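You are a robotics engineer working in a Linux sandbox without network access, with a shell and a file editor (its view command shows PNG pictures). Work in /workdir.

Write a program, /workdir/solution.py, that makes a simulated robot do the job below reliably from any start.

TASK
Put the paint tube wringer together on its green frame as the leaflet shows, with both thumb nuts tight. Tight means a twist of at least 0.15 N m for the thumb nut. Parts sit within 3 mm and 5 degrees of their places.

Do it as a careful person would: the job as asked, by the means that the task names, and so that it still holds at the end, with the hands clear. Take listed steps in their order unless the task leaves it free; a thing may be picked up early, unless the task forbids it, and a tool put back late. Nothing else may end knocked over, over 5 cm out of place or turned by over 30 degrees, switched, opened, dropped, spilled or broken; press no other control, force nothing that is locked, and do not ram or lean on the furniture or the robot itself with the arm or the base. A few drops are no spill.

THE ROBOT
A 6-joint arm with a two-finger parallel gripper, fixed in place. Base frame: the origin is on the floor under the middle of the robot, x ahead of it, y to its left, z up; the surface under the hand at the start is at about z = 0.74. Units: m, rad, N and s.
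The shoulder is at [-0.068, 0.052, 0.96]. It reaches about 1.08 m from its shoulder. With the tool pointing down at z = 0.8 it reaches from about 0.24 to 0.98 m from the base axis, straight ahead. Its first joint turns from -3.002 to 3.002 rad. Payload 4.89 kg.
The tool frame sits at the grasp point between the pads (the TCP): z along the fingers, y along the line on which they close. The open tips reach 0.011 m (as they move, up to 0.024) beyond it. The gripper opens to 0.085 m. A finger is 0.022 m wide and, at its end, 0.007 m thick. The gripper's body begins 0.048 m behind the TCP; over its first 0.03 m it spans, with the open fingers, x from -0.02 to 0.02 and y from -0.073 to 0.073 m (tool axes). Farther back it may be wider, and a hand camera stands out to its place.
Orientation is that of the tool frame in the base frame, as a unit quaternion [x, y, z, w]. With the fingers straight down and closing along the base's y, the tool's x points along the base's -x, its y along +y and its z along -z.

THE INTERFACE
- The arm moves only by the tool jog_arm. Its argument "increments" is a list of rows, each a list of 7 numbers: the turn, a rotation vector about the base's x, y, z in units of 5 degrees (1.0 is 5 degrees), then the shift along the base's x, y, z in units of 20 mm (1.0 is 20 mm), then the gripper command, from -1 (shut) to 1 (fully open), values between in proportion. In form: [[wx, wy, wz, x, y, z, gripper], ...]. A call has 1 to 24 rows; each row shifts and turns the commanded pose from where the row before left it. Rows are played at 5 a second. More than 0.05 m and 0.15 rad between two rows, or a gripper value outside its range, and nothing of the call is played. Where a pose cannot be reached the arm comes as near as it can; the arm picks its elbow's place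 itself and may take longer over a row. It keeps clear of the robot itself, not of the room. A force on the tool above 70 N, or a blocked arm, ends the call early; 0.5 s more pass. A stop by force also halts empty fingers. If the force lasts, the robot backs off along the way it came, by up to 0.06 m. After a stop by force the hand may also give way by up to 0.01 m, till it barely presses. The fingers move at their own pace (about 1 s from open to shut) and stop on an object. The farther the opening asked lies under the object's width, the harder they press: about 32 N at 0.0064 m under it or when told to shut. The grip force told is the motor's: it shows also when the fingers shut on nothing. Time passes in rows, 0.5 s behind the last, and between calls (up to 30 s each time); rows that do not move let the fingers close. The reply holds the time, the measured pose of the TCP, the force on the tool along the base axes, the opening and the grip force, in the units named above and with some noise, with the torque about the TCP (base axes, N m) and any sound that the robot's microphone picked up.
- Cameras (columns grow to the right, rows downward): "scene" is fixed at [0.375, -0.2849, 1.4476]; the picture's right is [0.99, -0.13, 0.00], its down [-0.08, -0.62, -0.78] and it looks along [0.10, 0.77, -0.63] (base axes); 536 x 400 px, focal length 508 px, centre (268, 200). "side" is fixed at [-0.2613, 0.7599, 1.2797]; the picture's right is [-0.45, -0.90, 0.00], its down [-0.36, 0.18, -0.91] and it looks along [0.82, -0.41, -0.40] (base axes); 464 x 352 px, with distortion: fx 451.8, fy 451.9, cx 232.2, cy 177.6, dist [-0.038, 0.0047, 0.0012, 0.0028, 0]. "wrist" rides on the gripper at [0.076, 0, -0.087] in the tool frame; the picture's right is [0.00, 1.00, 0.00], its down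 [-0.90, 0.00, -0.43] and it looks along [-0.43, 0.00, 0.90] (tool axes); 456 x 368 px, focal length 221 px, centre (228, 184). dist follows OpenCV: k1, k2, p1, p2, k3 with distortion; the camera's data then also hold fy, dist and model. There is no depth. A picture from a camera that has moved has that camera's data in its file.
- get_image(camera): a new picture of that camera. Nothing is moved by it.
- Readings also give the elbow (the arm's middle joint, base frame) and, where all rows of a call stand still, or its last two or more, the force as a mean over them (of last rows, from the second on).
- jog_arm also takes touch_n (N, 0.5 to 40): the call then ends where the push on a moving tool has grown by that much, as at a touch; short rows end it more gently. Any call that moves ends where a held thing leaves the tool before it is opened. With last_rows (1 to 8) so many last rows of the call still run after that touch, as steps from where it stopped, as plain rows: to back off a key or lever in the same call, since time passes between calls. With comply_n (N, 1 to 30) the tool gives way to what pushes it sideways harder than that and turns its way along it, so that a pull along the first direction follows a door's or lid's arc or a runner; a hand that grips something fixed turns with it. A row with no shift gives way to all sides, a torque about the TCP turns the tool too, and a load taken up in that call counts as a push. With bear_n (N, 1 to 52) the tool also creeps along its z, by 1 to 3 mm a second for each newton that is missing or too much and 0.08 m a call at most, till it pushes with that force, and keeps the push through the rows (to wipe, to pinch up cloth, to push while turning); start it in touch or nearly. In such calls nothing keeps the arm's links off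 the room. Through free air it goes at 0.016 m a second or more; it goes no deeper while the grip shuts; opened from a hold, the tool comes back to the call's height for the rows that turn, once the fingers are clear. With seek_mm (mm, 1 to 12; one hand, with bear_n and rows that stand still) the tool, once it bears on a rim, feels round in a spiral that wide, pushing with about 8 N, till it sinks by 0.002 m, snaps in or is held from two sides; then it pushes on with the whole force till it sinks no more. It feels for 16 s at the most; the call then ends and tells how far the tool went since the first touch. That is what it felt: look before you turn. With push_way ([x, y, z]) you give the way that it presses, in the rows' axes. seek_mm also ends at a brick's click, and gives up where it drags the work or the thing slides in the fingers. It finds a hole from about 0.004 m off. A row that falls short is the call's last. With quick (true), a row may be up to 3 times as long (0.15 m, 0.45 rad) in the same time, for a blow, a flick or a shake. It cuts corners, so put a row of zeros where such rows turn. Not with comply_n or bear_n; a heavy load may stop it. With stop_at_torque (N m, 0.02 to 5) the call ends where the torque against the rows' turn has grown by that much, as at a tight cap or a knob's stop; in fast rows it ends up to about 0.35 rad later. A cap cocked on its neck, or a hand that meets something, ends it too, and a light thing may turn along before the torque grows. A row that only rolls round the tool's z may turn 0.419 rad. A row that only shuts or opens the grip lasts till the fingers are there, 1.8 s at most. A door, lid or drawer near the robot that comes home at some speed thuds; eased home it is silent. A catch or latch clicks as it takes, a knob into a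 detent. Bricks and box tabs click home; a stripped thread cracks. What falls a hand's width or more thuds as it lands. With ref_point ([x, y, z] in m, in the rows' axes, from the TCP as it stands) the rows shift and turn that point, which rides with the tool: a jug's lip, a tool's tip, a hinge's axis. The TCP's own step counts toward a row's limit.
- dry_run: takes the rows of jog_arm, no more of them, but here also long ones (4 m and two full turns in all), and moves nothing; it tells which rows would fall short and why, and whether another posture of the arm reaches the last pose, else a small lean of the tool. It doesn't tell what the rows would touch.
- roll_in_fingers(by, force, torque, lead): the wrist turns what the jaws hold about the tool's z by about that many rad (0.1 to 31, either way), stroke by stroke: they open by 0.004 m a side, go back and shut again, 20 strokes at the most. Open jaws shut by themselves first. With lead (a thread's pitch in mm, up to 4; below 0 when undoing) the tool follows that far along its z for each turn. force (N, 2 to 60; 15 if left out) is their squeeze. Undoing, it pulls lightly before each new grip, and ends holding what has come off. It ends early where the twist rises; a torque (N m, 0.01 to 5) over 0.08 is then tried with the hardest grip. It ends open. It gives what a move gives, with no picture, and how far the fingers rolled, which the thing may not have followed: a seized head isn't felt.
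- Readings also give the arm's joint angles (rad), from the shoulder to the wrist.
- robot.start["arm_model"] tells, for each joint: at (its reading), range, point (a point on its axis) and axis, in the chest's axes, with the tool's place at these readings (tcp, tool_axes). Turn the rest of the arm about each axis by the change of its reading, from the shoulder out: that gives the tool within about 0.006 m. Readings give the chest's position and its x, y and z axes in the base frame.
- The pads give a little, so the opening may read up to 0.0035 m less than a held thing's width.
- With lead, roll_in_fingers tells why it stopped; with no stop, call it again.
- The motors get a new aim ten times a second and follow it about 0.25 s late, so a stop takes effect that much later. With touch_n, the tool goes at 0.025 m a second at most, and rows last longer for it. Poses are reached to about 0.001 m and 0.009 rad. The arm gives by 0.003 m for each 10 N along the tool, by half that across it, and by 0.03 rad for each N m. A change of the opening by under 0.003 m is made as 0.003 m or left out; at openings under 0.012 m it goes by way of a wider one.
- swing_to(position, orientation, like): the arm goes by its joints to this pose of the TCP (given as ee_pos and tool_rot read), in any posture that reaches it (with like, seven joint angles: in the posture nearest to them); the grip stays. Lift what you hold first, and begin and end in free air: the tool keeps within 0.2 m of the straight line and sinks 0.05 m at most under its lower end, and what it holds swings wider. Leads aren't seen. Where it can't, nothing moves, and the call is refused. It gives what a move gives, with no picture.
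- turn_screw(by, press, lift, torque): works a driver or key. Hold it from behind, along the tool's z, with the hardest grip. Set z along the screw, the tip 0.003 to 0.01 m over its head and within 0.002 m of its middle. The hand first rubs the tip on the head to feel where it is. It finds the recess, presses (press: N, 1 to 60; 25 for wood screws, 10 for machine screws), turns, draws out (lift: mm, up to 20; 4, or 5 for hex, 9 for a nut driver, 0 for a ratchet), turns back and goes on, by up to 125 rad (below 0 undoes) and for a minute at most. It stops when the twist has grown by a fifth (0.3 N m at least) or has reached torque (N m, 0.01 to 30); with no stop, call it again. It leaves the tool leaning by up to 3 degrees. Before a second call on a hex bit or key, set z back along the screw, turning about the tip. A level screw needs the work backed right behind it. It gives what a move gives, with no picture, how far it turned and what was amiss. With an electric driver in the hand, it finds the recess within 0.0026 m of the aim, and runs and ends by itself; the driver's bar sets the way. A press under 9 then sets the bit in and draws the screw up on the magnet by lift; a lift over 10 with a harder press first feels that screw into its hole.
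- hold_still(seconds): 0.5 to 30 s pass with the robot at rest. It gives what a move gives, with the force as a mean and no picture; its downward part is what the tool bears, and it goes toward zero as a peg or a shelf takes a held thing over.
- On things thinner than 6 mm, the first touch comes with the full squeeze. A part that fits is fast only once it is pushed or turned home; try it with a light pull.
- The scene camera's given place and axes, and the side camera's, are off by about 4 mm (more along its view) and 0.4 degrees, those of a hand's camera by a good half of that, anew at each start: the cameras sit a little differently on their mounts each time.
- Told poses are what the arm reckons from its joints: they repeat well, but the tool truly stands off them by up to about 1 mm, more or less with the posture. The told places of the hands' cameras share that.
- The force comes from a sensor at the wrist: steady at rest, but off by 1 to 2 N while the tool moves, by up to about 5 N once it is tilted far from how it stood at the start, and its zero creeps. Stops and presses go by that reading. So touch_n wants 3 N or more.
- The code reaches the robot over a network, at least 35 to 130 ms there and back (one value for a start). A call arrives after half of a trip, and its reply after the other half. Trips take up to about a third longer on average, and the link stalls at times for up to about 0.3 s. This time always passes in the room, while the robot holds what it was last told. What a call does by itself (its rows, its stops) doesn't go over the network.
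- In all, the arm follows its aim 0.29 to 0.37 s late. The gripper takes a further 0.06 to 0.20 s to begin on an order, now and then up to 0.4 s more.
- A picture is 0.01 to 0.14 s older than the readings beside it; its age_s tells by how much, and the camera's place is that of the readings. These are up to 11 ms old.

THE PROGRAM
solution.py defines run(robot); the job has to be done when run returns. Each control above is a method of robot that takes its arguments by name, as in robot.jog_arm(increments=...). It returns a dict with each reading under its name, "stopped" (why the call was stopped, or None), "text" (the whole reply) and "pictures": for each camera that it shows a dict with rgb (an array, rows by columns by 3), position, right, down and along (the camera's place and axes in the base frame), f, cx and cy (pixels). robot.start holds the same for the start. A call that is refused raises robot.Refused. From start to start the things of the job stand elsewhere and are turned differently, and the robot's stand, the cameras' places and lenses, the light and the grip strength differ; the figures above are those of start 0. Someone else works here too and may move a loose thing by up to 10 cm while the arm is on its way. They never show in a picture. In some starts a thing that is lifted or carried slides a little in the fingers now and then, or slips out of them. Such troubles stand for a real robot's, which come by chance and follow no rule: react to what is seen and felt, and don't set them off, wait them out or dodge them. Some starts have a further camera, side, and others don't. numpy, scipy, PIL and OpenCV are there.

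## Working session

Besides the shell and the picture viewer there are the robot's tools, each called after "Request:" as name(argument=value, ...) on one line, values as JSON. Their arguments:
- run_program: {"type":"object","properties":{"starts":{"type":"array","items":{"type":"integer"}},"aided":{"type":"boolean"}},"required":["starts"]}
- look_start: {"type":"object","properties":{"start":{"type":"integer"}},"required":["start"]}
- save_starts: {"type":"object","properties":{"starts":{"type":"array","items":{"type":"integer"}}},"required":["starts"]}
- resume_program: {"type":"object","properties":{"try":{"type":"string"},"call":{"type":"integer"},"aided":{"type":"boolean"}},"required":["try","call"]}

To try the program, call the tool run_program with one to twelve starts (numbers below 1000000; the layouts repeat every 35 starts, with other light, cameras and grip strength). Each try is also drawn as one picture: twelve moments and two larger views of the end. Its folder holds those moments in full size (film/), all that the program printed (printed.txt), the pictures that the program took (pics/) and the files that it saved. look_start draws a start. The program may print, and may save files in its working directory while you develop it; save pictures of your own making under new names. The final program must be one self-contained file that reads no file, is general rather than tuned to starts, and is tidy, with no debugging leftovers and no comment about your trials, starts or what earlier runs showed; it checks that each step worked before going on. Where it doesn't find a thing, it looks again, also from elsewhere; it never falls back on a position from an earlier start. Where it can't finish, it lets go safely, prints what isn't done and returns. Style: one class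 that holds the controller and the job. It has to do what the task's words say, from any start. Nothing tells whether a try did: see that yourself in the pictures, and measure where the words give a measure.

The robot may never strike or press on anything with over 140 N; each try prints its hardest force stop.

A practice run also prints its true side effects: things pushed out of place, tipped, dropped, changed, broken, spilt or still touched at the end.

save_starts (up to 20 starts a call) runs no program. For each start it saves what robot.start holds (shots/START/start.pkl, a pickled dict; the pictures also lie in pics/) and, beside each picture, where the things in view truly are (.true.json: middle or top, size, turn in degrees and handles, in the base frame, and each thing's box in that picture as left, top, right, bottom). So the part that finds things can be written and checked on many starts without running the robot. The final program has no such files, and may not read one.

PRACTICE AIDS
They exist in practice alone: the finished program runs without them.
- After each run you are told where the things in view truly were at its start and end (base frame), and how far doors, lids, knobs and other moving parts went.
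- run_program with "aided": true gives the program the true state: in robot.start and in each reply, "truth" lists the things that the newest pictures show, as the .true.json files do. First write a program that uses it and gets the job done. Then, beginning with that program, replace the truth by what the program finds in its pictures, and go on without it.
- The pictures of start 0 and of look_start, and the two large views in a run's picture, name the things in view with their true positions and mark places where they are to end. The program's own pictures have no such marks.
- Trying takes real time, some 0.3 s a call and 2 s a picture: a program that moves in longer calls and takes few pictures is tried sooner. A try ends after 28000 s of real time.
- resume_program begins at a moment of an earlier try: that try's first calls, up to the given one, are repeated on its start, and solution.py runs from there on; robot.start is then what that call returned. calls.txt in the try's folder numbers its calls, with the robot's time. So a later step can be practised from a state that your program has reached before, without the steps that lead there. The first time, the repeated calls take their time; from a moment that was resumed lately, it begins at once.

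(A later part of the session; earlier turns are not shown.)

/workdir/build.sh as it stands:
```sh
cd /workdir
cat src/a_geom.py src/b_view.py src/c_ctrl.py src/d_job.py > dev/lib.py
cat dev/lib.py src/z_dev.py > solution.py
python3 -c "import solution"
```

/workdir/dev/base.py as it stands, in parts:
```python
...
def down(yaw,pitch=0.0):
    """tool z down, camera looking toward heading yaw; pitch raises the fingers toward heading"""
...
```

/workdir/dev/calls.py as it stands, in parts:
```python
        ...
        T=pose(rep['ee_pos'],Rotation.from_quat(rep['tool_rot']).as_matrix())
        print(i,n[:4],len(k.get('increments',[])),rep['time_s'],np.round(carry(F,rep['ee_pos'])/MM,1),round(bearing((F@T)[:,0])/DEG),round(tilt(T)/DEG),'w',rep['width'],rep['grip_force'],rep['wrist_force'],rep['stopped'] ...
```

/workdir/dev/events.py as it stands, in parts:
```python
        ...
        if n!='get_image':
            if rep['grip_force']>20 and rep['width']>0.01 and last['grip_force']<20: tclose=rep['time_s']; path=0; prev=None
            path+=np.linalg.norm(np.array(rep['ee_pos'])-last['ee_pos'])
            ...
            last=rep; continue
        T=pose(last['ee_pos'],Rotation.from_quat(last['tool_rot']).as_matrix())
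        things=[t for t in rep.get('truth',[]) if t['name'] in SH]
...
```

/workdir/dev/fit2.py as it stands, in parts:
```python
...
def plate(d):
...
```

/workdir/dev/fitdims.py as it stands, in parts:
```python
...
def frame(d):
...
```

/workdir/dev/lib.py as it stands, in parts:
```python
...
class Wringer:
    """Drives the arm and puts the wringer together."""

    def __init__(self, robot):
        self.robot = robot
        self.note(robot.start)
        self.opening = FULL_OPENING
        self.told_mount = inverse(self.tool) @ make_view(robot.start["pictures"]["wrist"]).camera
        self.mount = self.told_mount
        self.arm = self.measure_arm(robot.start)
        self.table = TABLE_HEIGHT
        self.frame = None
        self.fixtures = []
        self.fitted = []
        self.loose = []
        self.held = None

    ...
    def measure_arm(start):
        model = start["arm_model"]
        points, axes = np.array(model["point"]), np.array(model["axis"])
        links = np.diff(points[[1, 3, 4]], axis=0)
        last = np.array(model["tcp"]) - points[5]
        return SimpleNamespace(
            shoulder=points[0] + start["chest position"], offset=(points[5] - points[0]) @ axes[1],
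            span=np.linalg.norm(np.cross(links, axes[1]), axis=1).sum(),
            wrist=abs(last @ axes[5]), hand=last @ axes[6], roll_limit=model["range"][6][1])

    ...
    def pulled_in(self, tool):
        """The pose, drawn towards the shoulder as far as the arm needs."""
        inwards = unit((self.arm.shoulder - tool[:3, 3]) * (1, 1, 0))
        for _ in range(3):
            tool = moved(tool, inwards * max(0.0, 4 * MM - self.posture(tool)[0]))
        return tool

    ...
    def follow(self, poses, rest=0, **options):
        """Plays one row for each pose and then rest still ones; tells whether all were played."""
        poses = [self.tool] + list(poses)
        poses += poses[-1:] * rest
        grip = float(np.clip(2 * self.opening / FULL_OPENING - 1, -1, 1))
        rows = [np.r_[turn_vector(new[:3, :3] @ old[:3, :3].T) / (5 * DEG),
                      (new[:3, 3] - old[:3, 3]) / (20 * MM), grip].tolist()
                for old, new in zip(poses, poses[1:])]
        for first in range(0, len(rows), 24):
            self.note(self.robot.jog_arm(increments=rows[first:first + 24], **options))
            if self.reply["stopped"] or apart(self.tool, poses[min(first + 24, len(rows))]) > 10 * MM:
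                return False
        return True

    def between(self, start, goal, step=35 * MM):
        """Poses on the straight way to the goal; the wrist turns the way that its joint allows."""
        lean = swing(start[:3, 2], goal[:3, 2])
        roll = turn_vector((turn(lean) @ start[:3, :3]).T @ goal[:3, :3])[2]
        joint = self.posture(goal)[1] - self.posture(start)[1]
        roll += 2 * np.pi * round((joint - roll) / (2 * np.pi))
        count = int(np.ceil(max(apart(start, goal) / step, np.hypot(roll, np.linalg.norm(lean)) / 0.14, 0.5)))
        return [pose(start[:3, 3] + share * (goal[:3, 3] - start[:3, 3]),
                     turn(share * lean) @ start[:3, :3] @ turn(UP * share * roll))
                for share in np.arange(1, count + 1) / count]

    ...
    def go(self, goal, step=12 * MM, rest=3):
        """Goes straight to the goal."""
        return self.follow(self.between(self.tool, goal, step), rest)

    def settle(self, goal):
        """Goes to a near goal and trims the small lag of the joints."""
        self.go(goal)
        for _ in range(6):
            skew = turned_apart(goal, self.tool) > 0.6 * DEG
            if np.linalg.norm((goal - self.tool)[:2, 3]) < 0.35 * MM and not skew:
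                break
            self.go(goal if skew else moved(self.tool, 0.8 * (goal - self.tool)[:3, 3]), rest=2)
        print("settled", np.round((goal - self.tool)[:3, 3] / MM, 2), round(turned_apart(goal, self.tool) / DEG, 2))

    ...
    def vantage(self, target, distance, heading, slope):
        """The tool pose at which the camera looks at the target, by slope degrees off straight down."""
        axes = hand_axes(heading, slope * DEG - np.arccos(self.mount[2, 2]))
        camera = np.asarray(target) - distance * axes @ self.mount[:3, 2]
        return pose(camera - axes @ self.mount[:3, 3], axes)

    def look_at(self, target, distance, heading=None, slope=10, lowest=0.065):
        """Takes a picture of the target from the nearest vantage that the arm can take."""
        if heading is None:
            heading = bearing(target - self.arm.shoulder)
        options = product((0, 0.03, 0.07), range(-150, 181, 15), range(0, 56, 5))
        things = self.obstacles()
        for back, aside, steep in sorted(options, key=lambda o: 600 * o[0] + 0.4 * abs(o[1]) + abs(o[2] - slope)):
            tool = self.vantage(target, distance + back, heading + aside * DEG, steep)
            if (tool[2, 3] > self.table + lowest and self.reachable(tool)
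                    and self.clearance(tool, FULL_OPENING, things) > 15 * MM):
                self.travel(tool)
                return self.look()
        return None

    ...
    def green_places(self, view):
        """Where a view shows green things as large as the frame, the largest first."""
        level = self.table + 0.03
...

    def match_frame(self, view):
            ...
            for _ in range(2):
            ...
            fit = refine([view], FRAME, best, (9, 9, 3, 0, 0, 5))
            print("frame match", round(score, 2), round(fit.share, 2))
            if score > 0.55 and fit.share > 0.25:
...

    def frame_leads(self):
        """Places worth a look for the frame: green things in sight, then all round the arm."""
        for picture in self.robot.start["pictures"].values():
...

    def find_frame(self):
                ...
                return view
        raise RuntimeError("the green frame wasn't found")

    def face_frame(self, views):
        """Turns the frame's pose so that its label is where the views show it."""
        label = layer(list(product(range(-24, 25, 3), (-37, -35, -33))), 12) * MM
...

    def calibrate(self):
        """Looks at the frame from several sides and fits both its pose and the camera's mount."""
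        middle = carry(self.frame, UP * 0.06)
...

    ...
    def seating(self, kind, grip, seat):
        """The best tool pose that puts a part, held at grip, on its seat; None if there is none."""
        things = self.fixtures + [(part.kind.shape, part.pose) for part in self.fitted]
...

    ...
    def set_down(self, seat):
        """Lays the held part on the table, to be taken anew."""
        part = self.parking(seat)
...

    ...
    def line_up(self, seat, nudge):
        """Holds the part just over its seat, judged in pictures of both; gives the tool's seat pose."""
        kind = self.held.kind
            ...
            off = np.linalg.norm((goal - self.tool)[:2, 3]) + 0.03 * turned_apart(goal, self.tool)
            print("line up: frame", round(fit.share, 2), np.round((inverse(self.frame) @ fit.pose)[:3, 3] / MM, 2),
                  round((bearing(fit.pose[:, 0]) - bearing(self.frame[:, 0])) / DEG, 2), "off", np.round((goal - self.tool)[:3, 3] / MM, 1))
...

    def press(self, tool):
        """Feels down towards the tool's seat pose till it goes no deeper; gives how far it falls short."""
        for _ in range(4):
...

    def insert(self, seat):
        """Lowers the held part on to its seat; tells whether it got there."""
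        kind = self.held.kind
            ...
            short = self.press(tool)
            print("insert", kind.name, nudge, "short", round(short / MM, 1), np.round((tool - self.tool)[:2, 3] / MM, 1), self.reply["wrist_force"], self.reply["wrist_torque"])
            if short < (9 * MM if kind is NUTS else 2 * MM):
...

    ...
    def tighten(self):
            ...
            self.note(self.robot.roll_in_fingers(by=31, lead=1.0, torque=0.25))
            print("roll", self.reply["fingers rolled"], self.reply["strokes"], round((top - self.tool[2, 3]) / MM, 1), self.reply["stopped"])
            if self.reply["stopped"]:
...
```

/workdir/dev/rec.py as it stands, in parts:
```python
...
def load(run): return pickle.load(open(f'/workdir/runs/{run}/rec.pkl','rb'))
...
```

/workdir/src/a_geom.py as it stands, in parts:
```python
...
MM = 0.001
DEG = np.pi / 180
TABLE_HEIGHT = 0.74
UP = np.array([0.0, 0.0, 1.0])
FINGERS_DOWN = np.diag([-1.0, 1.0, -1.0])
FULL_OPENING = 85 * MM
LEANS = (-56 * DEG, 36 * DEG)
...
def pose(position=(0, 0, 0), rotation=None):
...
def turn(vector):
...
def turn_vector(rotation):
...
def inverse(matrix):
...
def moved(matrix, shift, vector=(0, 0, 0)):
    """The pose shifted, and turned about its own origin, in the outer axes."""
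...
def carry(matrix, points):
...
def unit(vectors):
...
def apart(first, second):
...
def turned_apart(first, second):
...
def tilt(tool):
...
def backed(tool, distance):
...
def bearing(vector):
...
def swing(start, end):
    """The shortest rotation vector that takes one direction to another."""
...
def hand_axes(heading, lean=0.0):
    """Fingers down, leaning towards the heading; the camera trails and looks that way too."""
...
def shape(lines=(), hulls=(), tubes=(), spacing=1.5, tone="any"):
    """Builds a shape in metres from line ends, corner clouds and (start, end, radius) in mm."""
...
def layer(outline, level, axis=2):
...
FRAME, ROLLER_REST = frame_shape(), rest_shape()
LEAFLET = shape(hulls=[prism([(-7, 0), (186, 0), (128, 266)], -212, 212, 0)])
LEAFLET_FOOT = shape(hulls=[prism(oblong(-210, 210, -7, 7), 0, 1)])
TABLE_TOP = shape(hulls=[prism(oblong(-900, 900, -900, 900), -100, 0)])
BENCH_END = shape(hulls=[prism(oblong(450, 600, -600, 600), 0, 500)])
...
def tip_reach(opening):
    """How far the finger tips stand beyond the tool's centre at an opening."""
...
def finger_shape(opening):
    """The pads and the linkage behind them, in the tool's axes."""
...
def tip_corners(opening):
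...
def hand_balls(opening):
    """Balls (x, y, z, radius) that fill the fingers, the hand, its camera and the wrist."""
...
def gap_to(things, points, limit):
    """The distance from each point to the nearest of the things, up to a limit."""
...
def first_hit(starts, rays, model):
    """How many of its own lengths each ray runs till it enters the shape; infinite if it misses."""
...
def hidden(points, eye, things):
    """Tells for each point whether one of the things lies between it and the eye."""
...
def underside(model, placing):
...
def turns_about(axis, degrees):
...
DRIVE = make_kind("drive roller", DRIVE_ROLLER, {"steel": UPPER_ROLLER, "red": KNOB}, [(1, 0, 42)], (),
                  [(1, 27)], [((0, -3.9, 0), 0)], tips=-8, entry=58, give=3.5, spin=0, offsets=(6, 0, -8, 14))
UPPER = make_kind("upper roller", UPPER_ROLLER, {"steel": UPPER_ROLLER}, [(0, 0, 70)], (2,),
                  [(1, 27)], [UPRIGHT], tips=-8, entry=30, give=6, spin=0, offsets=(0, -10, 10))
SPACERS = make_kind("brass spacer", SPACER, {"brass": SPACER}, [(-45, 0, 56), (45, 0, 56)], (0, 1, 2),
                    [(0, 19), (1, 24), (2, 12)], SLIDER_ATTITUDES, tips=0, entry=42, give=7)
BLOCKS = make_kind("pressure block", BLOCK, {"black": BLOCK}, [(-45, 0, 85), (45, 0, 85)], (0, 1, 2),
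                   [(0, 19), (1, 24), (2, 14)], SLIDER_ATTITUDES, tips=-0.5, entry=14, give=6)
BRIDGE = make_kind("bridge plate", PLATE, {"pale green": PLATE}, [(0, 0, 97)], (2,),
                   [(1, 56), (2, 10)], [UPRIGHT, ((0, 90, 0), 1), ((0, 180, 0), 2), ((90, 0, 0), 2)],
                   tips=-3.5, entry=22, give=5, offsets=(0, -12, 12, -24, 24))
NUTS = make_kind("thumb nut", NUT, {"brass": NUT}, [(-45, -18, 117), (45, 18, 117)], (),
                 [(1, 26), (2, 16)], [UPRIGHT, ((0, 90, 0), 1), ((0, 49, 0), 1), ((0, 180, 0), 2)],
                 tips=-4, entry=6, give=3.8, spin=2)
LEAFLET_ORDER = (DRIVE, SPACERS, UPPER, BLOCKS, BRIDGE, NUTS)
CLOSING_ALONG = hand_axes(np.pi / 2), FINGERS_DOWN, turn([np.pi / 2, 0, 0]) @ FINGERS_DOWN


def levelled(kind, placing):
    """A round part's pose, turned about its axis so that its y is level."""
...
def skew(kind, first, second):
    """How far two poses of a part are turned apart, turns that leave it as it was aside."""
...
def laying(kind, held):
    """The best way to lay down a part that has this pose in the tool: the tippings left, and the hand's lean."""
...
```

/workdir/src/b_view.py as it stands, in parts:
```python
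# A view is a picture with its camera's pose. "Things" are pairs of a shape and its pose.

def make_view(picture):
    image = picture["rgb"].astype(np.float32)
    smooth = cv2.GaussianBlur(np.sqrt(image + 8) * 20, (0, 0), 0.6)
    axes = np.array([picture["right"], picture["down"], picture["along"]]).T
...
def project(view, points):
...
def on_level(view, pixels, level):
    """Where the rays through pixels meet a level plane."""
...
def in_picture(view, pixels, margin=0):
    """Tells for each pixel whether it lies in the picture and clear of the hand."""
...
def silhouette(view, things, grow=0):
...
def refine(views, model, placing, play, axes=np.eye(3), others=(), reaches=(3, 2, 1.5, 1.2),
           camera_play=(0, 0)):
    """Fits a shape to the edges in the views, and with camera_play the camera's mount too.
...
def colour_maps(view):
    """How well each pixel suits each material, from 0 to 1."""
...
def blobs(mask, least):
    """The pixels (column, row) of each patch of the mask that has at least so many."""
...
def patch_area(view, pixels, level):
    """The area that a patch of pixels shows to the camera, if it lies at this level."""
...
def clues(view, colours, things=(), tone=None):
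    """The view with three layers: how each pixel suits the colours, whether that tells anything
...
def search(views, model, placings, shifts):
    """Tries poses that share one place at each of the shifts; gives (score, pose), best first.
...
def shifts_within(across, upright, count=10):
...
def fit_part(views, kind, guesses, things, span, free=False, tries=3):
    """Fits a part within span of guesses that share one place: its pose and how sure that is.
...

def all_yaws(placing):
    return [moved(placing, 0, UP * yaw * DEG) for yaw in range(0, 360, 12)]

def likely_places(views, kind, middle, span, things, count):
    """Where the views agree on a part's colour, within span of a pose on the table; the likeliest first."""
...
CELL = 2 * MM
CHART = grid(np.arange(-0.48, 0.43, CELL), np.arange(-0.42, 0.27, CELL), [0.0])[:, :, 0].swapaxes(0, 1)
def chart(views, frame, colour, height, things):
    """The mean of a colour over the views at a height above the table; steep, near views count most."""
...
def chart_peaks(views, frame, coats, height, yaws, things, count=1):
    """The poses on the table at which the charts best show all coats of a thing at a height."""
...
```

```bash
cd /workdir && python3 - <<'E'
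p='src/b_view.py'; s=open(p).read()
a=s.index("def all_yaws("); b=s.index("def likely_places")
s=s[:a]+'''def all_yaws(kind, placing):
    """The pose turned about the upright in steps, till the part looks as it did."""
    placings = [placing]
    for yaw in range(12, 360, 12):
        turned = moved(placing, 0, UP * yaw * DEG)
        if skew(kind, turned, placing) < 6 * DEG:
            break
        placings.append(turned)
    return placings


def recognise(views, kind, place, table, things):
    """The best account of a part near a place: lying on the table in one of its ways, or any way at all."""
    span = 0.4 * kind.shape.radius + 4 * MM
    lying = [moved(attitude, (*place[:2], table)) for attitude in kind.attitudes]
    fits = [fit_part(views, kind, all_yaws(kind, placing), things, span)
            for placing in lying if abs(placing[2, 3] - place[2]) < kind.shape.radius]
    fits.append(fit_part(views, kind, [pose(place, axes) for axes in ANY_AXES], things, span, free=True, tries=6))
    fits[-1].score *= 0.87
    print("   fits", kind.name, [round(fit.score, 2) for fit in fits])  #dbg
    return max(fits, key=lambda fit: fit.score)


'''+s[b:]
s=s.replace('''# A view is a picture with its camera's pose. "Things" are pairs of a shape and its pose.
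''','''# A view is a picture with its camera's pose. "Things" are pairs of a shape and its pose.

ANY_AXES = Rotation.from_quat(np.random.default_rng(0).normal(size=(400, 4))).as_matrix()

''')
open(p,'w').write(s)
E
cat > src/c_ctrl.py <<'E'
HOVER = 55 * MM
NUT_TORQUE = 0.25
NUT_TRAVEL = 6 * MM
SURVEYS = (((0.25, 0.08), (0.25, -0.15), (0, -0.17), (-0.25, -0.15), (-0.25, 0.08), (0, 0.1)),
           ((-0.33, 0.1), (-0.35, -0.1), (-0.25, -0.28), (0, -0.3), (0.25, -0.28), (0.33, -0.08), (0.3, 0.12)))


class Wringer:
    """Drives the arm and puts the wringer together."""

    def __init__(self, robot):
        self.robot = robot
        self.note(robot.start)
        self.opening = FULL_OPENING
        self.told_mount = inverse(self.tool) @ make_view(robot.start["pictures"]["wrist"]).camera
        self.mount = self.told_mount
        self.arm = self.measure_arm(robot.start)
        self.table = TABLE_HEIGHT
        self.frame = self.bare = self.held = None
        self.fixtures, self.parts = [], []
        self.to_do = [(kind, seat) for kind in LEAFLET_ORDER for seat in kind.seats]

    # The arm

    @staticmethod
    def measure_arm(start):
        model = start["arm_model"]
        points, axes = np.array(model["point"]), np.array(model["axis"])
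        links = np.diff(points[[1, 3, 4]], axis=0)
        last = np.array(model["tcp"]) - points[5]
        return SimpleNamespace(
            shoulder=points[0] + start["chest position"], offset=(points[5] - points[0]) @ axes[1],
            span=np.linalg.norm(np.cross(links, axes[1]), axis=1).sum(),
            wrist=abs(last @ axes[5]), hand=last @ axes[6], roll_limit=model["range"][6][1])

    def posture(self, tool):
        """At a tool pose: the stretch the arm has to spare, its last joint's angle, and its wrist's joints."""
        arm = self.arm
        wrist = tool[:3, 3] - arm.hand * tool[:3, 2]
        out = wrist - arm.shoulder
        swivel = bearing(out) - np.arcsin(min(1.0, arm.offset / np.hypot(*out[:2])))
        side = np.array([-np.sin(swivel), np.cos(swivel), 0])
        ahead = unit(np.cross(tool[:3, 2], side))
        joints = wrist - arm.wrist * ahead - np.outer((0, 0.5, 1), arm.offset * side)
        return SimpleNamespace(spare=arm.span - np.linalg.norm(joints[-1] - arm.shoulder), joints=joints,
                               roll=np.arctan2(ahead @ tool[:3, 1], -ahead @ tool[:3, 0]))

    def reachable(self, tool, spare=6 * MM):
        posture = self.posture(tool)
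        return spare <= posture.spare < 0.55 and abs(posture.roll) < self.arm.roll_limit - 0.12

    def pulled_in(self, tool):
        """The pose, drawn towards the shoulder as far as the arm needs."""
        inwards = unit((self.arm.shoulder - tool[:3, 3]) * (1, 1, 0))
        for _ in range(3):
            tool = moved(tool, inwards * max(0.0, 4 * MM - self.posture(tool).spare))
        return tool

    def note(self, reply):
        self.reply = reply
        self.tool = pose(reply["ee_pos"], Rotation.from_quat(reply["tool_rot"]).as_matrix())
        self.width = reply["width"]

    def follow(self, poses, rest=0, **options):
        """Plays one row for each pose and then rest still ones; tells whether all were played."""
        poses = [self.tool] + list(poses)
        poses += poses[-1:] * rest
        grip = float(np.clip(2 * self.opening / FULL_OPENING - 1, -1, 1))
        rows = [np.r_[turn_vector(new[:3, :3] @ old[:3, :3].T) / (5 * DEG),
                      (new[:3, 3] - old[:3, 3]) / (20 * MM), grip].tolist()
                for old, new in zip(poses, poses[1:])]
        for first in range(0, len(rows), 24):
            self.note(self.robot.jog_arm(increments=rows[first:first + 24], **options))
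            if self.reply["stopped"] or apart(self.tool, poses[min(first + 24, len(rows))]) > 10 * MM:
                return False
        return True

    def between(self, start, goal, step=35 * MM):
        """Poses on the straight way to the goal; the wrist turns the way that its joint allows."""
        lean = swing(start[:3, 2], goal[:3, 2])
        roll = turn_vector((turn(lean) @ start[:3, :3]).T @ goal[:3, :3])[2]
        joint = self.posture(goal).roll - self.posture(start).roll
        roll += 2 * np.pi * round((joint - roll) / (2 * np.pi))
        count = int(np.ceil(max(apart(start, goal) / step, np.hypot(roll, np.linalg.norm(lean)) / 0.14, 0.5)))
        return [pose(start[:3, 3] + share * (goal[:3, 3] - start[:3, 3]),
                     turn(share * lean) @ start[:3, :3] @ turn(UP * share * roll))
                for share in np.arange(1, count + 1) / count]

    def obstacles(self, but=None):
        return self.fixtures + [(part.kind.shape, part.pose) for part in self.parts
                                if part is not but and part is not self.held]

    def clearance(self, tool, opening, things, load=None):
        """The least gap that the wrist, the hand and its load leave to the things; bulky bits keep off the table."""
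        balls = hand_balls(opening)
        centres = np.vstack([carry(tool, balls[:, :3]), self.posture(tool).joints])
        radii = np.r_[balls[:, 3], [0.06] * 3]
        gaps = [(gap_to(things, centres, 0.09) - radii).min(),
                (centres[:, 2] - radii)[radii > 0.015].min() - self.table - 18 * MM]
        if load:
            gaps.append(gap_to(things, carry(tool @ load.grip, load.kind.shape.points[::3]), 0.03).min())
        return min(gaps)

    def travel(self, goal):
        """Goes to the goal through free air, by the lowest way that clears everything; tells whether it arrived."""
        things, ways = self.obstacles() + [(TABLE_TOP, pose(UP * self.table))], []
        opening = max(self.width, self.opening)
        lowest = self.table + (0.075 if apart(self.tool, goal) > 0.03 else 0)
        for level in lowest + np.arange(0, 0.2, 0.015):
            tops = [self.pulled_in(moved(end, UP * max(0.0, level - end[2, 3]))) for end in (self.tool, goal)]
            across = tops[:1] + [self.pulled_in(tool) for tool in self.between(*tops, step=20 * MM)]
            gap = min(self.clearance(tool, opening, things, self.held) for tool in across)
            ways.append((min(gap, 12 * MM) - 0.02 * level, across))
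            if gap >= 12 * MM:
                break
        way = [self.tool]
        for tool in max(ways, key=lambda option: option[0])[1] + [goal]:
            way += self.between(way[-1], tool) if not np.allclose(way[-1], tool) else []
        return self.follow(way[1:], rest=3)

    def go(self, goal, rest=3):
        """Goes straight to the goal."""
        return self.follow(self.between(self.tool, goal, 12 * MM), rest)

    def settle(self, goal):
        """Goes to a near goal and trims the small lag of the joints."""
        moving = self.go(goal)
        for _ in range(5):
            askew = turned_apart(goal, self.tool) > 0.6 * DEG
            if not moving or (np.linalg.norm((goal - self.tool)[:2, 3]) < 0.45 * MM and not askew):
                break
            moving = self.go(goal if askew else moved(self.tool, 0.8 * (goal - self.tool)[:3, 3]), rest=2)

    def feel(self, shift, force, step=2 * MM):
        """Moves slowly by the shift; tells whether the tool was stopped on the way."""
        return not self.follow(self.between(self.tool, moved(self.tool, shift), step), touch_n=force)

    def set_fingers(self, opening):
        self.opening = opening
        self.follow([], rest=2)

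    # Seeing

    def look(self):
        view = make_view(self.robot.get_image(camera="wrist")["pictures"]["wrist"])
        view.tool = pose(self.tool[:3, 3], view.camera[:3, :3] @ self.told_mount[:3, :3].T)
        view.camera = view.tool @ self.mount
        view.blind = silhouette(view, [(finger_shape(self.width), view.tool)], grow=2)
        return view

    def vantage(self, target, distance, heading, slope):
        """The tool pose at which the camera looks at the target, by slope degrees off straight down."""
        axes = hand_axes(heading, slope * DEG - np.arccos(self.mount[2, 2]))
        camera = target - distance * axes @ self.mount[:3, 2]
        return pose(camera - axes @ self.mount[:3, 3], axes)

    def look_at(self, target, distance, heading, slope, lowest, screens=()):
        """Takes a picture of the target from the nearest vantage that the arm can take.

        The tool stays lowest over the table or higher, and the screens are not to hide the target.
        """
        options = product((0, 0.03, 0.07, 0.12), range(-150, 181, 15), range(0, 56, 5))
        things, self.opening = self.obstacles(), FULL_OPENING
        for back, aside, steep in sorted(options, key=lambda o: 600 * o[0] + 0.4 * abs(o[1]) + abs(o[2] - slope)):
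            tool = self.vantage(target, distance + back, heading + aside * DEG, steep)
            if (tool[2, 3] > self.table + lowest and self.reachable(tool)
                    and not hidden(target[None], (tool @ self.mount)[:3, 3], screens)[0]
                    and self.clearance(tool, FULL_OPENING, things) > 15 * MM):
                self.travel(tool)
                return [self.look()]
        return []

    def look_round(self, target, stations, lowest, screens=()):
        """Takes pictures of the target from stations: degrees aside, degrees of slope and distance."""
        outward = bearing(target - self.arm.shoulder)
        return [view for aside, slope, distance in stations
                for view in self.look_at(target, distance, outward + aside * DEG, slope, lowest, screens)]

    def circle_frame(self, lowest):
        stations = ((0, 45, 0.2), (-60, 30, 0.2), (-130, 5, 0.21), (0, 5, 0.27), (60, 30, 0.2), (115, 5, 0.21))
        return self.look_round(carry(self.frame, UP * 0.06), stations, lowest)

    def tour(self, places):
        return [view for x, y in places
                for view in self.look_at(carry(self.frame, (x, y, 0)), 0.3, bearing(self.frame[:, 1]), 15, 0.17)]

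    # The frame

    def green_places(self, view):
        """Where a view shows green things as large as the frame, the largest first."""
        level = self.table + 0.03
        patches = sorted(blobs((colour_maps(view)["green"] > 0.5) & ~view.blind, 100), key=len, reverse=True)
        places = [on_level(view, patch.mean(axis=0), level) for patch in patches
                  if 0.005 < patch_area(view, patch, level) < 0.03]
        return [place for place in places if 0.3 < np.hypot(*place[:2]) < 1.15]

    def match_frame(self, view):
        for place in self.green_places(view)[:3]:
            placings = [pose((*place[:2], self.table), turn(UP * yaw * DEG)) for yaw in range(0, 180, 6)]
            for span in (0.05, 0.02):
                score, best = search([clues(view, ["green"])], FRAME, placings, shifts_within(span, 0))[0]
                placings = [moved(best, 0, UP * yaw * DEG) for yaw in range(-12, 13, 2)]
            fit = refine([view], FRAME, best, (9, 9, 3, 0, 0, 5), reaches=(4, 3, 2, 1.5, 1.2))
            print("frame match", round(score, 2), round(fit.share, 2))  #dbg
            if score > 0.55 and fit.share > 0.25:
                return fit.pose
        return None

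    def frame_leads(self):
        """Places worth a look for the frame: green things in sight, then all round the arm."""
        for picture in self.robot.start["pictures"].values():
            yield from self.green_places(make_view(picture))[:2]
        for aside in (0, 30, -30, 60, -60, 90, -90):
            angle = np.clip(bearing(self.robot.start["ee_pos"]) + aside * DEG, -2.5, 2.5)
            yield np.array([0.8 * np.cos(angle), 0.8 * np.sin(angle), self.table])

    def find_frame(self):
        for lead in self.frame_leads():
            for view in self.look_round(lead, [(0, 20, 0.42)], 0.31):
                self.frame = self.match_frame(view)
                if self.frame is not None:
                    self.fixtures = [(FRAME, self.frame)]
                    return
        raise RuntimeError("the green frame wasn't found")

    def face_frame(self, views):
        """Turns the frame's pose so that its label is where the views show it."""
        label = layer(list(product(range(-24, 25, 3), (-37, -35, -33))), 12) * MM
        options, brightness = [self.frame, moved(self.frame, 0, UP * np.pi)], []
        for placing in options:
            points, shades = carry(placing, label), []
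            for view in views:
                pixels = project(view, points)
                shown = in_picture(view, pixels) & ~hidden(points, view.camera[:3, 3], [(FRAME, placing)])
                columns, rows = pixels[shown].round().astype(int).T
                shades += list(1 - colour_maps(view)["green"][rows, columns])
            brightness.append(np.mean(shades) if shades else 0.5)
        print("label", np.round(brightness, 2))  #dbg
        self.frame = options[int(np.argmax(brightness))]

    def calibrate(self):
        """Looks at the frame from several sides and fits both its pose and the camera's mount."""
        views = self.circle_frame(0.15)
        self.face_frame(views)
        fit = refine(views, FRAME, self.frame, (9, 9, 2, 0, 0, 3), camera_play=(3, 0.3),
                     reaches=(6, 5, 4, 3, 2, 1.5, 1.2, 1.2))
        if fit.share < 0.3:
            raise RuntimeError("the green frame couldn't be measured")
        self.frame, self.mount, self.table = fit.pose, self.mount @ fit.mount, fit.pose[2, 3]
        self.fixtures = [(FRAME, self.frame), (BENCH_END, self.frame)]
        for view in views:
            view.camera = view.tool @ self.mount
        print("frame", np.round(self.frame[:3, 3] / MM, 1), round(bearing(self.frame[:, 0]) / DEG, 2), "share", round(fit.share, 2), "mount", np.round(self.mount[:3, 3] / MM, 2), np.round(turn_vector(fit.mount[:3, :3]) / DEG, 2))  #dbg
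        return views

E
cat > src/d_job.py <<'E'
    # Finding the parts

    def add_part(self, kind, placing, state):
        """A part's state is "lost", "doubtful", "seen" (from afar), "measured" (from near by) or "fitted"."""
        self.parts.append(SimpleNamespace(kind=kind, pose=placing, state=state, free=False))
        return self.parts[-1]

    def survey(self, views):
        """Finds what lies in the work area; the likeliest finds come first and rule out others."""
        for model, coats, height, yaws in ((LEAFLET, {"paper": LEAFLET_FOOT}, 0.0, range(-30, 31, 2)),
                                           (ROLLER_REST, {"wood": ROLLER_REST}, 0.008, range(-90, 90, 4))):
            self.fixtures += [(model, peak) for peak in chart_peaks(views, self.frame, coats, height, yaws, self.fixtures)]
        for kinds in ((DRIVE,), (UPPER,), (BRIDGE,), (SPACERS, BLOCKS, NUTS)):
            finds = [find for kind in kinds for find in self.upright_finds(views, kind)]
            self.finds += finds  #dbg
            for find in sorted(finds, key=lambda find: -find.score):
                if (find.score > 0.2 and sum(part.kind is find.kind for part in self.parts) < len(find.kind.seats)
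                        and all(apart(find.pose, part.pose) > 0.014 for part in self.parts)):
                    self.add_part(find.kind, find.pose, "seen" if find.score > 0.45 and not find.free else "doubtful")
                    print("found", self.tell(self.parts[-1]), round(find.score, 2))  #dbg
        self.bare = chart(views, self.frame, "table", 0.0, [])

    def tell(self, part):  #dbg
        own = inverse(self.frame) @ part.pose  #dbg
        return f"{part.kind.name} {np.round(own[:3, 3] / MM, 1)} x{np.round(own[:3, 0], 2)} z{np.round(own[:3, 2], 2)} {part.state} {'free' if part.free else ''}"  #dbg
  #dbg
    def upright_finds(self, views, kind):
        things, upright = self.obstacles(), kind.attitudes[0]
        hints = [clues(view, kind.coats, things, kind.shape.tone) for view in views]
        yaws, count = (range(0, 180, 45), 7) if kind.small else (range(0, 360, 6), 3)
        for peak in chart_peaks(views, self.frame, kind.coats, upright[2, 3], yaws, things, count):
            guesses = all_yaws(kind, peak @ upright) if kind.small else [peak @ upright]
            yield fit_part(hints, kind, guesses, things, 12 * MM, free=kind.spin == 0)

    def leads(self, part):
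        """Places where a part may be: where it was, round about there, on the frame, then anywhere."""
        def spots(views, middle, span, count):
            things = self.obstacles(but=part)
            hints = [clues(view, part.kind.coats, things, part.kind.shape.tone) for view in views]
            return likely_places(hints, part.kind, middle, span, things, count) if views else []

        last = pose((*part.pose[:2, 3], self.table))
        if part.state != "lost":
            yield part.pose[:3, 3]
        if apart(last, self.frame) > 0.12:
            yield from spots(self.look_round(last[:3, 3], [(-70, 25, 0.3), (0, 20, 0.3), (70, 25, 0.3)], 0.18), last, 0.16, 3)
        yield from spots(self.circle_frame(0.18), self.frame, 0.2, 3)
        for places in SURVEYS:
            yield from spots(self.tour(places), self.frame, 0.46, 5)

    def inspect(self, part, seat):
        """Looks at a part's supposed place from several sides; gives the best fit that they allow."""
        kind, place, things = part.kind, part.pose[:3, 3], self.obstacles(but=part)
        distance = 0.16 + kind.shape.radius
        stations = [(aside, slope, distance) for aside, slope in ((-80, 30), (0, 40), (80, 30), (0, 0))]
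        views = self.look_round(place, stations, 0.07, things) or self.look_round(place, stations, 0.07)
        hints = [clues(view, kind.coats, things, kind.shape.tone) for view in views]
        fits = [SimpleNamespace(score=0.0)]
        if hints and apart(part.pose, self.frame @ seat) < 0.07:
            fits.append(fit_part(hints, kind, [self.frame @ seat], things, 1 * MM))
            print("   on seat", round(fits[-1].score, 2))  #dbg
        below = pose((*place[:2], self.table))
        for spot in likely_places(hints, kind, below, 0.02 + kind.shape.radius / 2, things, 2) if hints else ():
            fit = recognise(hints, kind, spot, self.table, things)
            rivals = [recognise(hints, other, spot, self.table, things).score for other in (SPACERS, NUTS)
                      if other is not kind and other.shape.tone == kind.shape.tone]
            if fit.score > 0.85 * max(rivals, default=0.0):
                fits.append(fit)
        return max(fits, key=lambda fit: fit.score)

    def find(self, part, seat):
        """Follows the leads till the part is measured."""
        finds = []
        for lead in self.leads(part):
            part.pose = pose(lead, part.pose[:3, :3])
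            finds.append(self.inspect(part, seat))
            best = max(finds, key=lambda fit: fit.score)
            print("inspect", part.kind.name, np.round(carry(inverse(self.frame), lead) / MM), round(finds[-1].score, 2))  #dbg
            if best.score > max(0.2, 0.45 - 0.05 * len(finds)):
                part.pose, part.free, part.state = best.pose, best.free, "measured"
                print("measured", self.tell(part), round(best.score, 2), round(best.share, 2), round(best.shade, 2))  #dbg
                return
        raise RuntimeError(f"the {part.kind.name} wasn't found")

    def sight(self, part):
        """Fits a part anew in one close picture; tells whether it is still there."""
        kind, things = part.kind, self.obstacles(but=part)
        guesses = all_yaws(kind, part.pose) if kind.small and part.state == "seen" else [part.pose]
        hint = clues(self.look(), kind.coats, things, kind.shape.tone)
        found = fit_part([hint], kind, guesses, things, 15 * MM if part.state == "seen" else 6 * MM)
        print("sight", kind.name, round(found.score, 2), np.round((found.pose - part.pose)[:3, 3] / MM, 1), round(skew(kind, found.pose, part.pose) / DEG))  #dbg
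        if found.score > 0.3:
            part.pose = min((found.pose @ same for same in kind.alike), key=lambda new: turned_apart(new, part.pose))
        return found.score > 0.3

    # Picking up

    def grips(self, part):
        """The ways in which the fingers can close on a part: a cost, the tool's pose and the width."""
        kind, floor = part.kind, max(self.table, underside(part.kind.shape, part.pose))
        for spin, (axis, width), side in product(kind.spins, kind.spans, turns_about(2, (0, 180))):
            closing = (part.pose @ spin)[:3, :3] @ CLOSING_ALONG[axis] @ side[:3, :3]
            if abs(closing[2, 1]) > 0.7:
                continue
            for axes in closing @ SWINGS:
                if axes[2, 2] > -np.cos(LEANS[0]):
                    continue
                for offset, rise in product(kind.offsets, (0, 4 * MM) if part.free else (0,)):
                    tool = backed(pose(carry(part.pose, (offset, 0, 0)), axes), tip_reach(width) + kind.tips)
                    lack = floor + 1.5 * MM - carry(tool, tip_corners(width + 12 * MM))[:, 2].min()
                    if lack < (9 * MM if tilt(tool) > 25 * DEG and abs(axes[2, 1]) < 0.2 else 5 * MM):
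                        cost = 0.6 * tilt(tool) / DEG + (0.4 * abs(offset - kind.offsets[0]) + 3 * rise) / MM
                        yield cost, moved(tool, UP * (max(0.0, lack) + rise)), width

    def choose_grip(self, part, seat, failed=()):
        """The best grip that the arm reaches and that leaves the fingers room; None if there is none."""
        kind, options = part.kind, []
        for cost, tool, width in self.grips(part):
            if self.reachable(tool) and self.reachable(backed(tool, HOVER), 2 * MM):
                tippings, lean = laying(kind, inverse(tool) @ part.pose)
                direct = (tippings == 0 and width == kind.spans[0][1] and abs(lean) < 7 * DEG
                          and (kind.spin == 0 or not part.free))
                cost += 4 * abs(self.posture(tool).roll) + 3 * turned_apart(tool, self.tool)
                cost += 25 * sum(apart(tool, old) < 8 * MM and turned_apart(tool, old) < 20 * DEG for old in failed)
                regrips = 0 if direct else 1 + tippings
                options.append(SimpleNamespace(cost=cost + 70 * regrips, tool=tool, width=width, regrips=regrips))
        things, best = self.obstacles(but=part), None
        for grip in sorted(options, key=lambda grip: grip.cost):
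            if best and grip.cost >= best.cost:
                break
            for slack in (16 * MM, 8 * MM):
                opening = grip.width + slack
                gap = self.clearance(grip.tool, opening, things)
                if gap > -1 * MM:
                    gap = min(gap, self.clearance(grip.tool, opening, [(kind.shape, part.pose)]) + 5 * MM,
                              *(self.clearance(backed(grip.tool, back), opening, things) for back in (0.02, HOVER)))
                cost = grip.cost + 5 * (slack < 10 * MM) + 1.2 * max(0.0, 8 - gap / MM) ** 2
                if gap > -1 * MM and (not best or cost < best.cost):
                    extra = grip.regrips == 0 and self.seating(kind, inverse(grip.tool) @ part.pose, seat) is None
                    if not best or cost + 70 * extra < best.cost:
                        best = SimpleNamespace(cost=cost + 70 * extra, tool=grip.tool, width=grip.width,
                                               opening=opening, gap=gap, regrips=grip.regrips + extra)
        return best

    def seating(self, kind, grip, seat):
        """The best tool pose that puts a part, held at grip, on its seat; None if there is none."""
        things = self.fixtures + [(part.kind.shape, part.pose) for part in self.parts if part.state == "fitted"]
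        tools = [self.frame @ seat @ same @ inverse(grip) for same in kind.alike]
        for tool in sorted(tools, key=lambda tool: tilt(tool) / DEG + 2 * abs(self.posture(tool).roll)):
            if (tilt(tool) < 12 * DEG and self.reachable(moved(tool, UP * (kind.entry + 5 * MM)), 2 * MM)
                    and self.clearance(tool, kind.spans[0][1] + 7 * MM, things) > -1.5 * MM):
                return tool
        return None

    def aim(self, part, seat, failed):
        """Hovers over a part and looks; gives the grip to take, or None if there is none or the part is gone."""
        for _ in range(3):
            grip, before = self.choose_grip(part, seat, failed), part.pose
            if grip is None:
                return None
            print("grip", part.kind.name, round(grip.cost), "tilt", round(tilt(grip.tool) / DEG), "regrips", grip.regrips, "gap", round(grip.gap / MM, 1), "width", grip.width)  #dbg
            self.opening = grip.opening
            if not self.travel(backed(grip.tool, HOVER)):
                failed.append(grip.tool)
            elif not self.sight(part) and part.state == "seen":
                part.state = "doubtful"
                return None
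            elif apart(part.pose, before) < 4 * MM and turned_apart(part.pose, before) < 10 * DEG:
                grip.tool = part.pose @ inverse(before) @ grip.tool
                return grip
        return None

    def take(self, part, grip):
        """Closes the fingers on a part and lifts it; tells whether that worked."""
        self.go(backed(grip.tool, 35 * MM), rest=2)
        self.feel((grip.tool - self.tool)[:3, 3], 5, step=4 * MM)
        print("down", np.round((grip.tool - self.tool)[:3, 3] / MM, 1), self.reply["wrist_force"])  #dbg
        if (grip.tool - self.tool)[:3, 3] @ grip.tool[:3, 2] < (6 if grip.regrips else 2.5) * MM:
            self.set_fingers(0.0)
            print("closed", self.width, self.reply["grip_force"], self.reply["wrist_force"])  #dbg
            if self.width > 6 * MM:
                self.held, part.width, part.grip = part, self.width, inverse(self.tool) @ part.pose
                part.grip[1, 3] = 0
                part.ready = grip.regrips == 0 and -4.5 * MM < self.width - grip.width < 2 * MM
                stuck = self.feel(-self.tool[:3, 2] * 20 * MM, 18, step=5 * MM)
                if not self.holding():
                    return False
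                if not stuck:
                    self.go(backed(grip.tool, HOVER))
                    return self.holding()
            self.held = None
            self.set_fingers(grip.opening)
        self.go(backed(grip.tool, HOVER))
        part.state = "doubtful"
        return False

    def holding(self):
        """Tells whether the part is still in the fingers; if it isn't, notes where it fell from."""
        part = self.held
        if part and (self.reply["grip_force"] < 10 or abs(self.width - part.width) > 3 * MM):
            self.follow([], rest=6)
            part.width, part.ready = self.width, part.ready and abs(self.width - part.width) < 3 * MM
            if self.width < 6 * MM:
                place = (self.tool @ part.grip)[:2, 3]
                part.pose, part.state, self.held = moved(part.kind.attitudes[0], (*place, self.table)), "lost", None
                print("lost", self.tell(part))  #dbg
                self.go(self.pulled_in(moved(self.tool, UP * np.clip(self.table + 0.2 - self.tool[2, 3], 0, 0.1))))
        return self.held is not None

    def drag(self, part):
        """Presses the shut fingers on a part that can't be gripped and draws it into the open."""
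        model, things = part.kind.shape, self.obstacles(but=part)
        points = carry(part.pose, model.points[::3]) + UP * 3 * MM
        inwards = unit((self.arm.shoulder - part.pose[:3, 3]) * (1, 1, 0))

        def freedom(way):
            gaps = np.array([gap_to(things, points + way * run, 0.04).min() for run in (0.01, 0.02, 0.04, 0.06)])
            return (gaps + 20 * np.minimum(gaps, 0)).sum() + 0.02 * way @ inwards

        ways = sorted((turn(UP * angle * DEG)[:, 0] for angle in range(0, 360, 15)), key=freedom, reverse=True)
        hands = sorted(product(range(0, 360, 15), range(-50, 36, 10)), key=lambda hand: abs(hand[1]))
        for way, ahead in product(ways[:3], (0,) if part.kind.small else (0, 15 * MM)):
            above = part.pose[:3, 3] + way * ahead + UP * 0.2
            back = inverse(part.pose)
            top = above - UP * min(0.2, first_hit(carry(back, above), -back[None, :3, 2], model)[0])
            for heading, lean in hands:
                axes = hand_axes(heading * DEG, lean * DEG)
                tool = pose(top - axes @ (11 * MM * np.sign(lean), 0, tip_reach(0.0)), axes)
                path = [backed(tool, HOVER), backed(tool, 0.02), tool, moved(tool, way * 0.025), moved(tool, way * 0.05)]
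                if all(self.reachable(step) and self.clearance(step, 0.0, things) > 2 * MM for step in path):
                    print("drag", self.tell(part), "way", np.round(self.frame[:3, :3].T @ way, 2), heading, lean)  #dbg
                    self.opening = 0.0
                    if self.travel(path[0]) and self.feel(axes[:, 2] * (HOVER + 8 * MM), 4, step=4 * MM):
                        self.follow(self.between(self.tool, moved(self.tool, way * 0.05), 3 * MM), bear_n=7, push_way=[0, 0, -1])
                        print("dragged", self.reply["stopped"], np.round((self.tool - path[-1])[:3, 3] / MM))  #dbg
                        part.pose = moved(part.pose, way * 0.04)
                    self.go(backed(self.tool, HOVER))
                    return

    # Laying down

    def parking(self, seat):
        """A tool pose that lays the held part on a bare place, from where its next grip is a better one."""
        part, things = self.held, self.obstacles()
        tippings, lean = laying(part.kind, part.grip)
        level = pose(rotation=hand_axes(0, lean))
        low = min(underside(part.kind.shape, level @ part.grip), carry(level, tip_corners(self.width))[:, 2].min())
        level = moved(level, -np.r_[(level @ part.grip)[:2, 3], low])
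        room = part.kind.shape.radius + 0.025
        bare = cv2.blur(self.bare, (int(2 * room / CELL),) * 2)
        spots = carry(self.frame, CHART[::12, ::12][bare[::12, ::12] > 0.8])
        costs = (np.linalg.norm(spots - self.tool[:3, 3], axis=1) - 5 * gap_to(things, spots + UP * 5 * MM, room + 0.04)
                 + 5 * np.maximum(0.0, np.hypot(*(spots - self.arm.shoulder)[:, :2].T) - 0.8))
        heading, options = bearing(self.tool[:, 1]) - np.pi / 2, []
        for spot, aside in product(spots[np.argsort(costs)[:40]], (0, 45, -45, 90, -90, 135, -135, 180)):
            tool = pose(spot, turn(UP * (heading + aside * DEG))) @ level
            if all(self.reachable(step) and self.clearance(step, self.width + 14 * MM, things, part) > 7 * MM
                   for step in (tool, moved(tool, UP * 0.04), backed(tool, HOVER))):
                laid = SimpleNamespace(kind=part.kind, pose=levelled(part.kind, tool @ part.grip), free=False)
                grip = self.choose_grip(laid, seat)
                options.append((grip.cost if grip else np.inf, tool))
                if (grip and grip.regrips <= tippings and grip.gap > 6 * MM) or len(options) > 20:
                    break
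        if not options:
            raise RuntimeError(f"there is no room to lay the {part.kind.name} down")
        print("parking", tippings, round(lean / DEG), len(options))  #dbg
        return min(options, key=lambda option: option[0])[1]

    def set_down(self, seat):
        """Lays the held part on the table, to be taken anew."""
        tool = self.parking(seat)
        if self.bring(moved(tool, UP * 0.04)):
            self.feel(-UP * 0.046, 4, step=3 * MM)
            print("set down", round((self.tool[2, 3] - tool[2, 3]) / MM, 1))  #dbg
            if self.holding():
                self.let_go(14 * MM, HOVER)

    def bring(self, goal):
        """Carries the held part to the goal; tells whether it is still in the fingers."""
        for _ in range(3):
            arrived = self.travel(goal)
            if not self.holding() or arrived:
                return self.held is not None
        raise RuntimeError(f"the arm can't carry the {self.held.kind.name} on")

    def let_go(self, slack, lift):
        part, self.held = self.held, None
        part.pose, part.state = self.tool @ part.grip, "doubtful"
        self.set_fingers(self.width + slack)
        self.go(self.pulled_in(backed(self.tool, lift)))

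    # Fitting

    def measure_grip(self, view):
        """Fits the held part anew, as it may have slid along the pads."""
        part, large = self.held, not self.held.kind.small
        play = (2, 0.5, 0.3 if large else 0.05, 0, 0.5 * large, 0.5)
        fits = [refine([view], part.kind.shape, view.tool @ moved(part.grip, (slide * MM, 0, 0)), play,
                       view.tool[:3, :3], reaches=(3, 2, 1.5, 1.2)) for slide in (0, -3, 3)]
        best = fits[np.argmax(np.array([fit.share for fit in fits]) * (1.05, 1, 1))]
        print("hold", np.round([fit.share for fit in fits], 2), np.round((inverse(view.tool) @ best.pose)[:3, 3] / MM, 1), np.round((inverse(view.tool) @ best.pose - part.grip)[:3, 3] / MM, 1))  #dbg
        if best.share > 0.25:
            part.grip = inverse(view.tool) @ best.pose

    def line_up(self, seat):
        """Holds the part just over its seat, judged in pictures of both; gives the tool's seat pose."""
        part, kind = self.held, self.held.kind
        for _ in range(3):
            view = self.look()
            self.measure_grip(view)
            others = [(kind.shape, view.tool @ part.grip)] + self.obstacles()[len(self.fixtures):]
            fit = refine([view], FRAME, self.frame, (1, 1, 0.5, 0, 0, 0.5), others=others, reaches=(2.5, 2, 1.5, 1.2))
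            tools = [fit.pose @ seat @ same @ inverse(part.grip) for same in kind.alike]
            tool = min(tools, key=lambda tool: turned_apart(tool, self.tool))
            goal = moved(tool, UP * (kind.entry + 6 * MM))
            off = np.linalg.norm((goal - self.tool)[:2, 3]) + 0.03 * turned_apart(goal, self.tool)
            print("line up: frame", round(fit.share, 2), np.round((inverse(self.frame) @ fit.pose)[:3, 3] / MM, 2), "off", np.round((goal - self.tool)[:3, 3] / MM, 1))  #dbg
            near = apart(goal, self.tool) < 3 * MM
            self.settle(goal)
            if not self.holding() or (near and off < 1.5 * MM):
                break
        return tool

    def press(self, tool):
        """Feels down towards the tool's seat pose till it goes no deeper; gives how far it falls short."""
        for _ in range(4):
            before = self.tool[2, 3]
            touched = self.feel(UP * (tool[2, 3] - 3 * MM - before), 8)
            short = self.tool[2, 3] - tool[2, 3]
            if not touched or short < 1.5 * MM or before - self.tool[2, 3] < 0.7 * MM or self.reply["grip_force"] < 10:
                break
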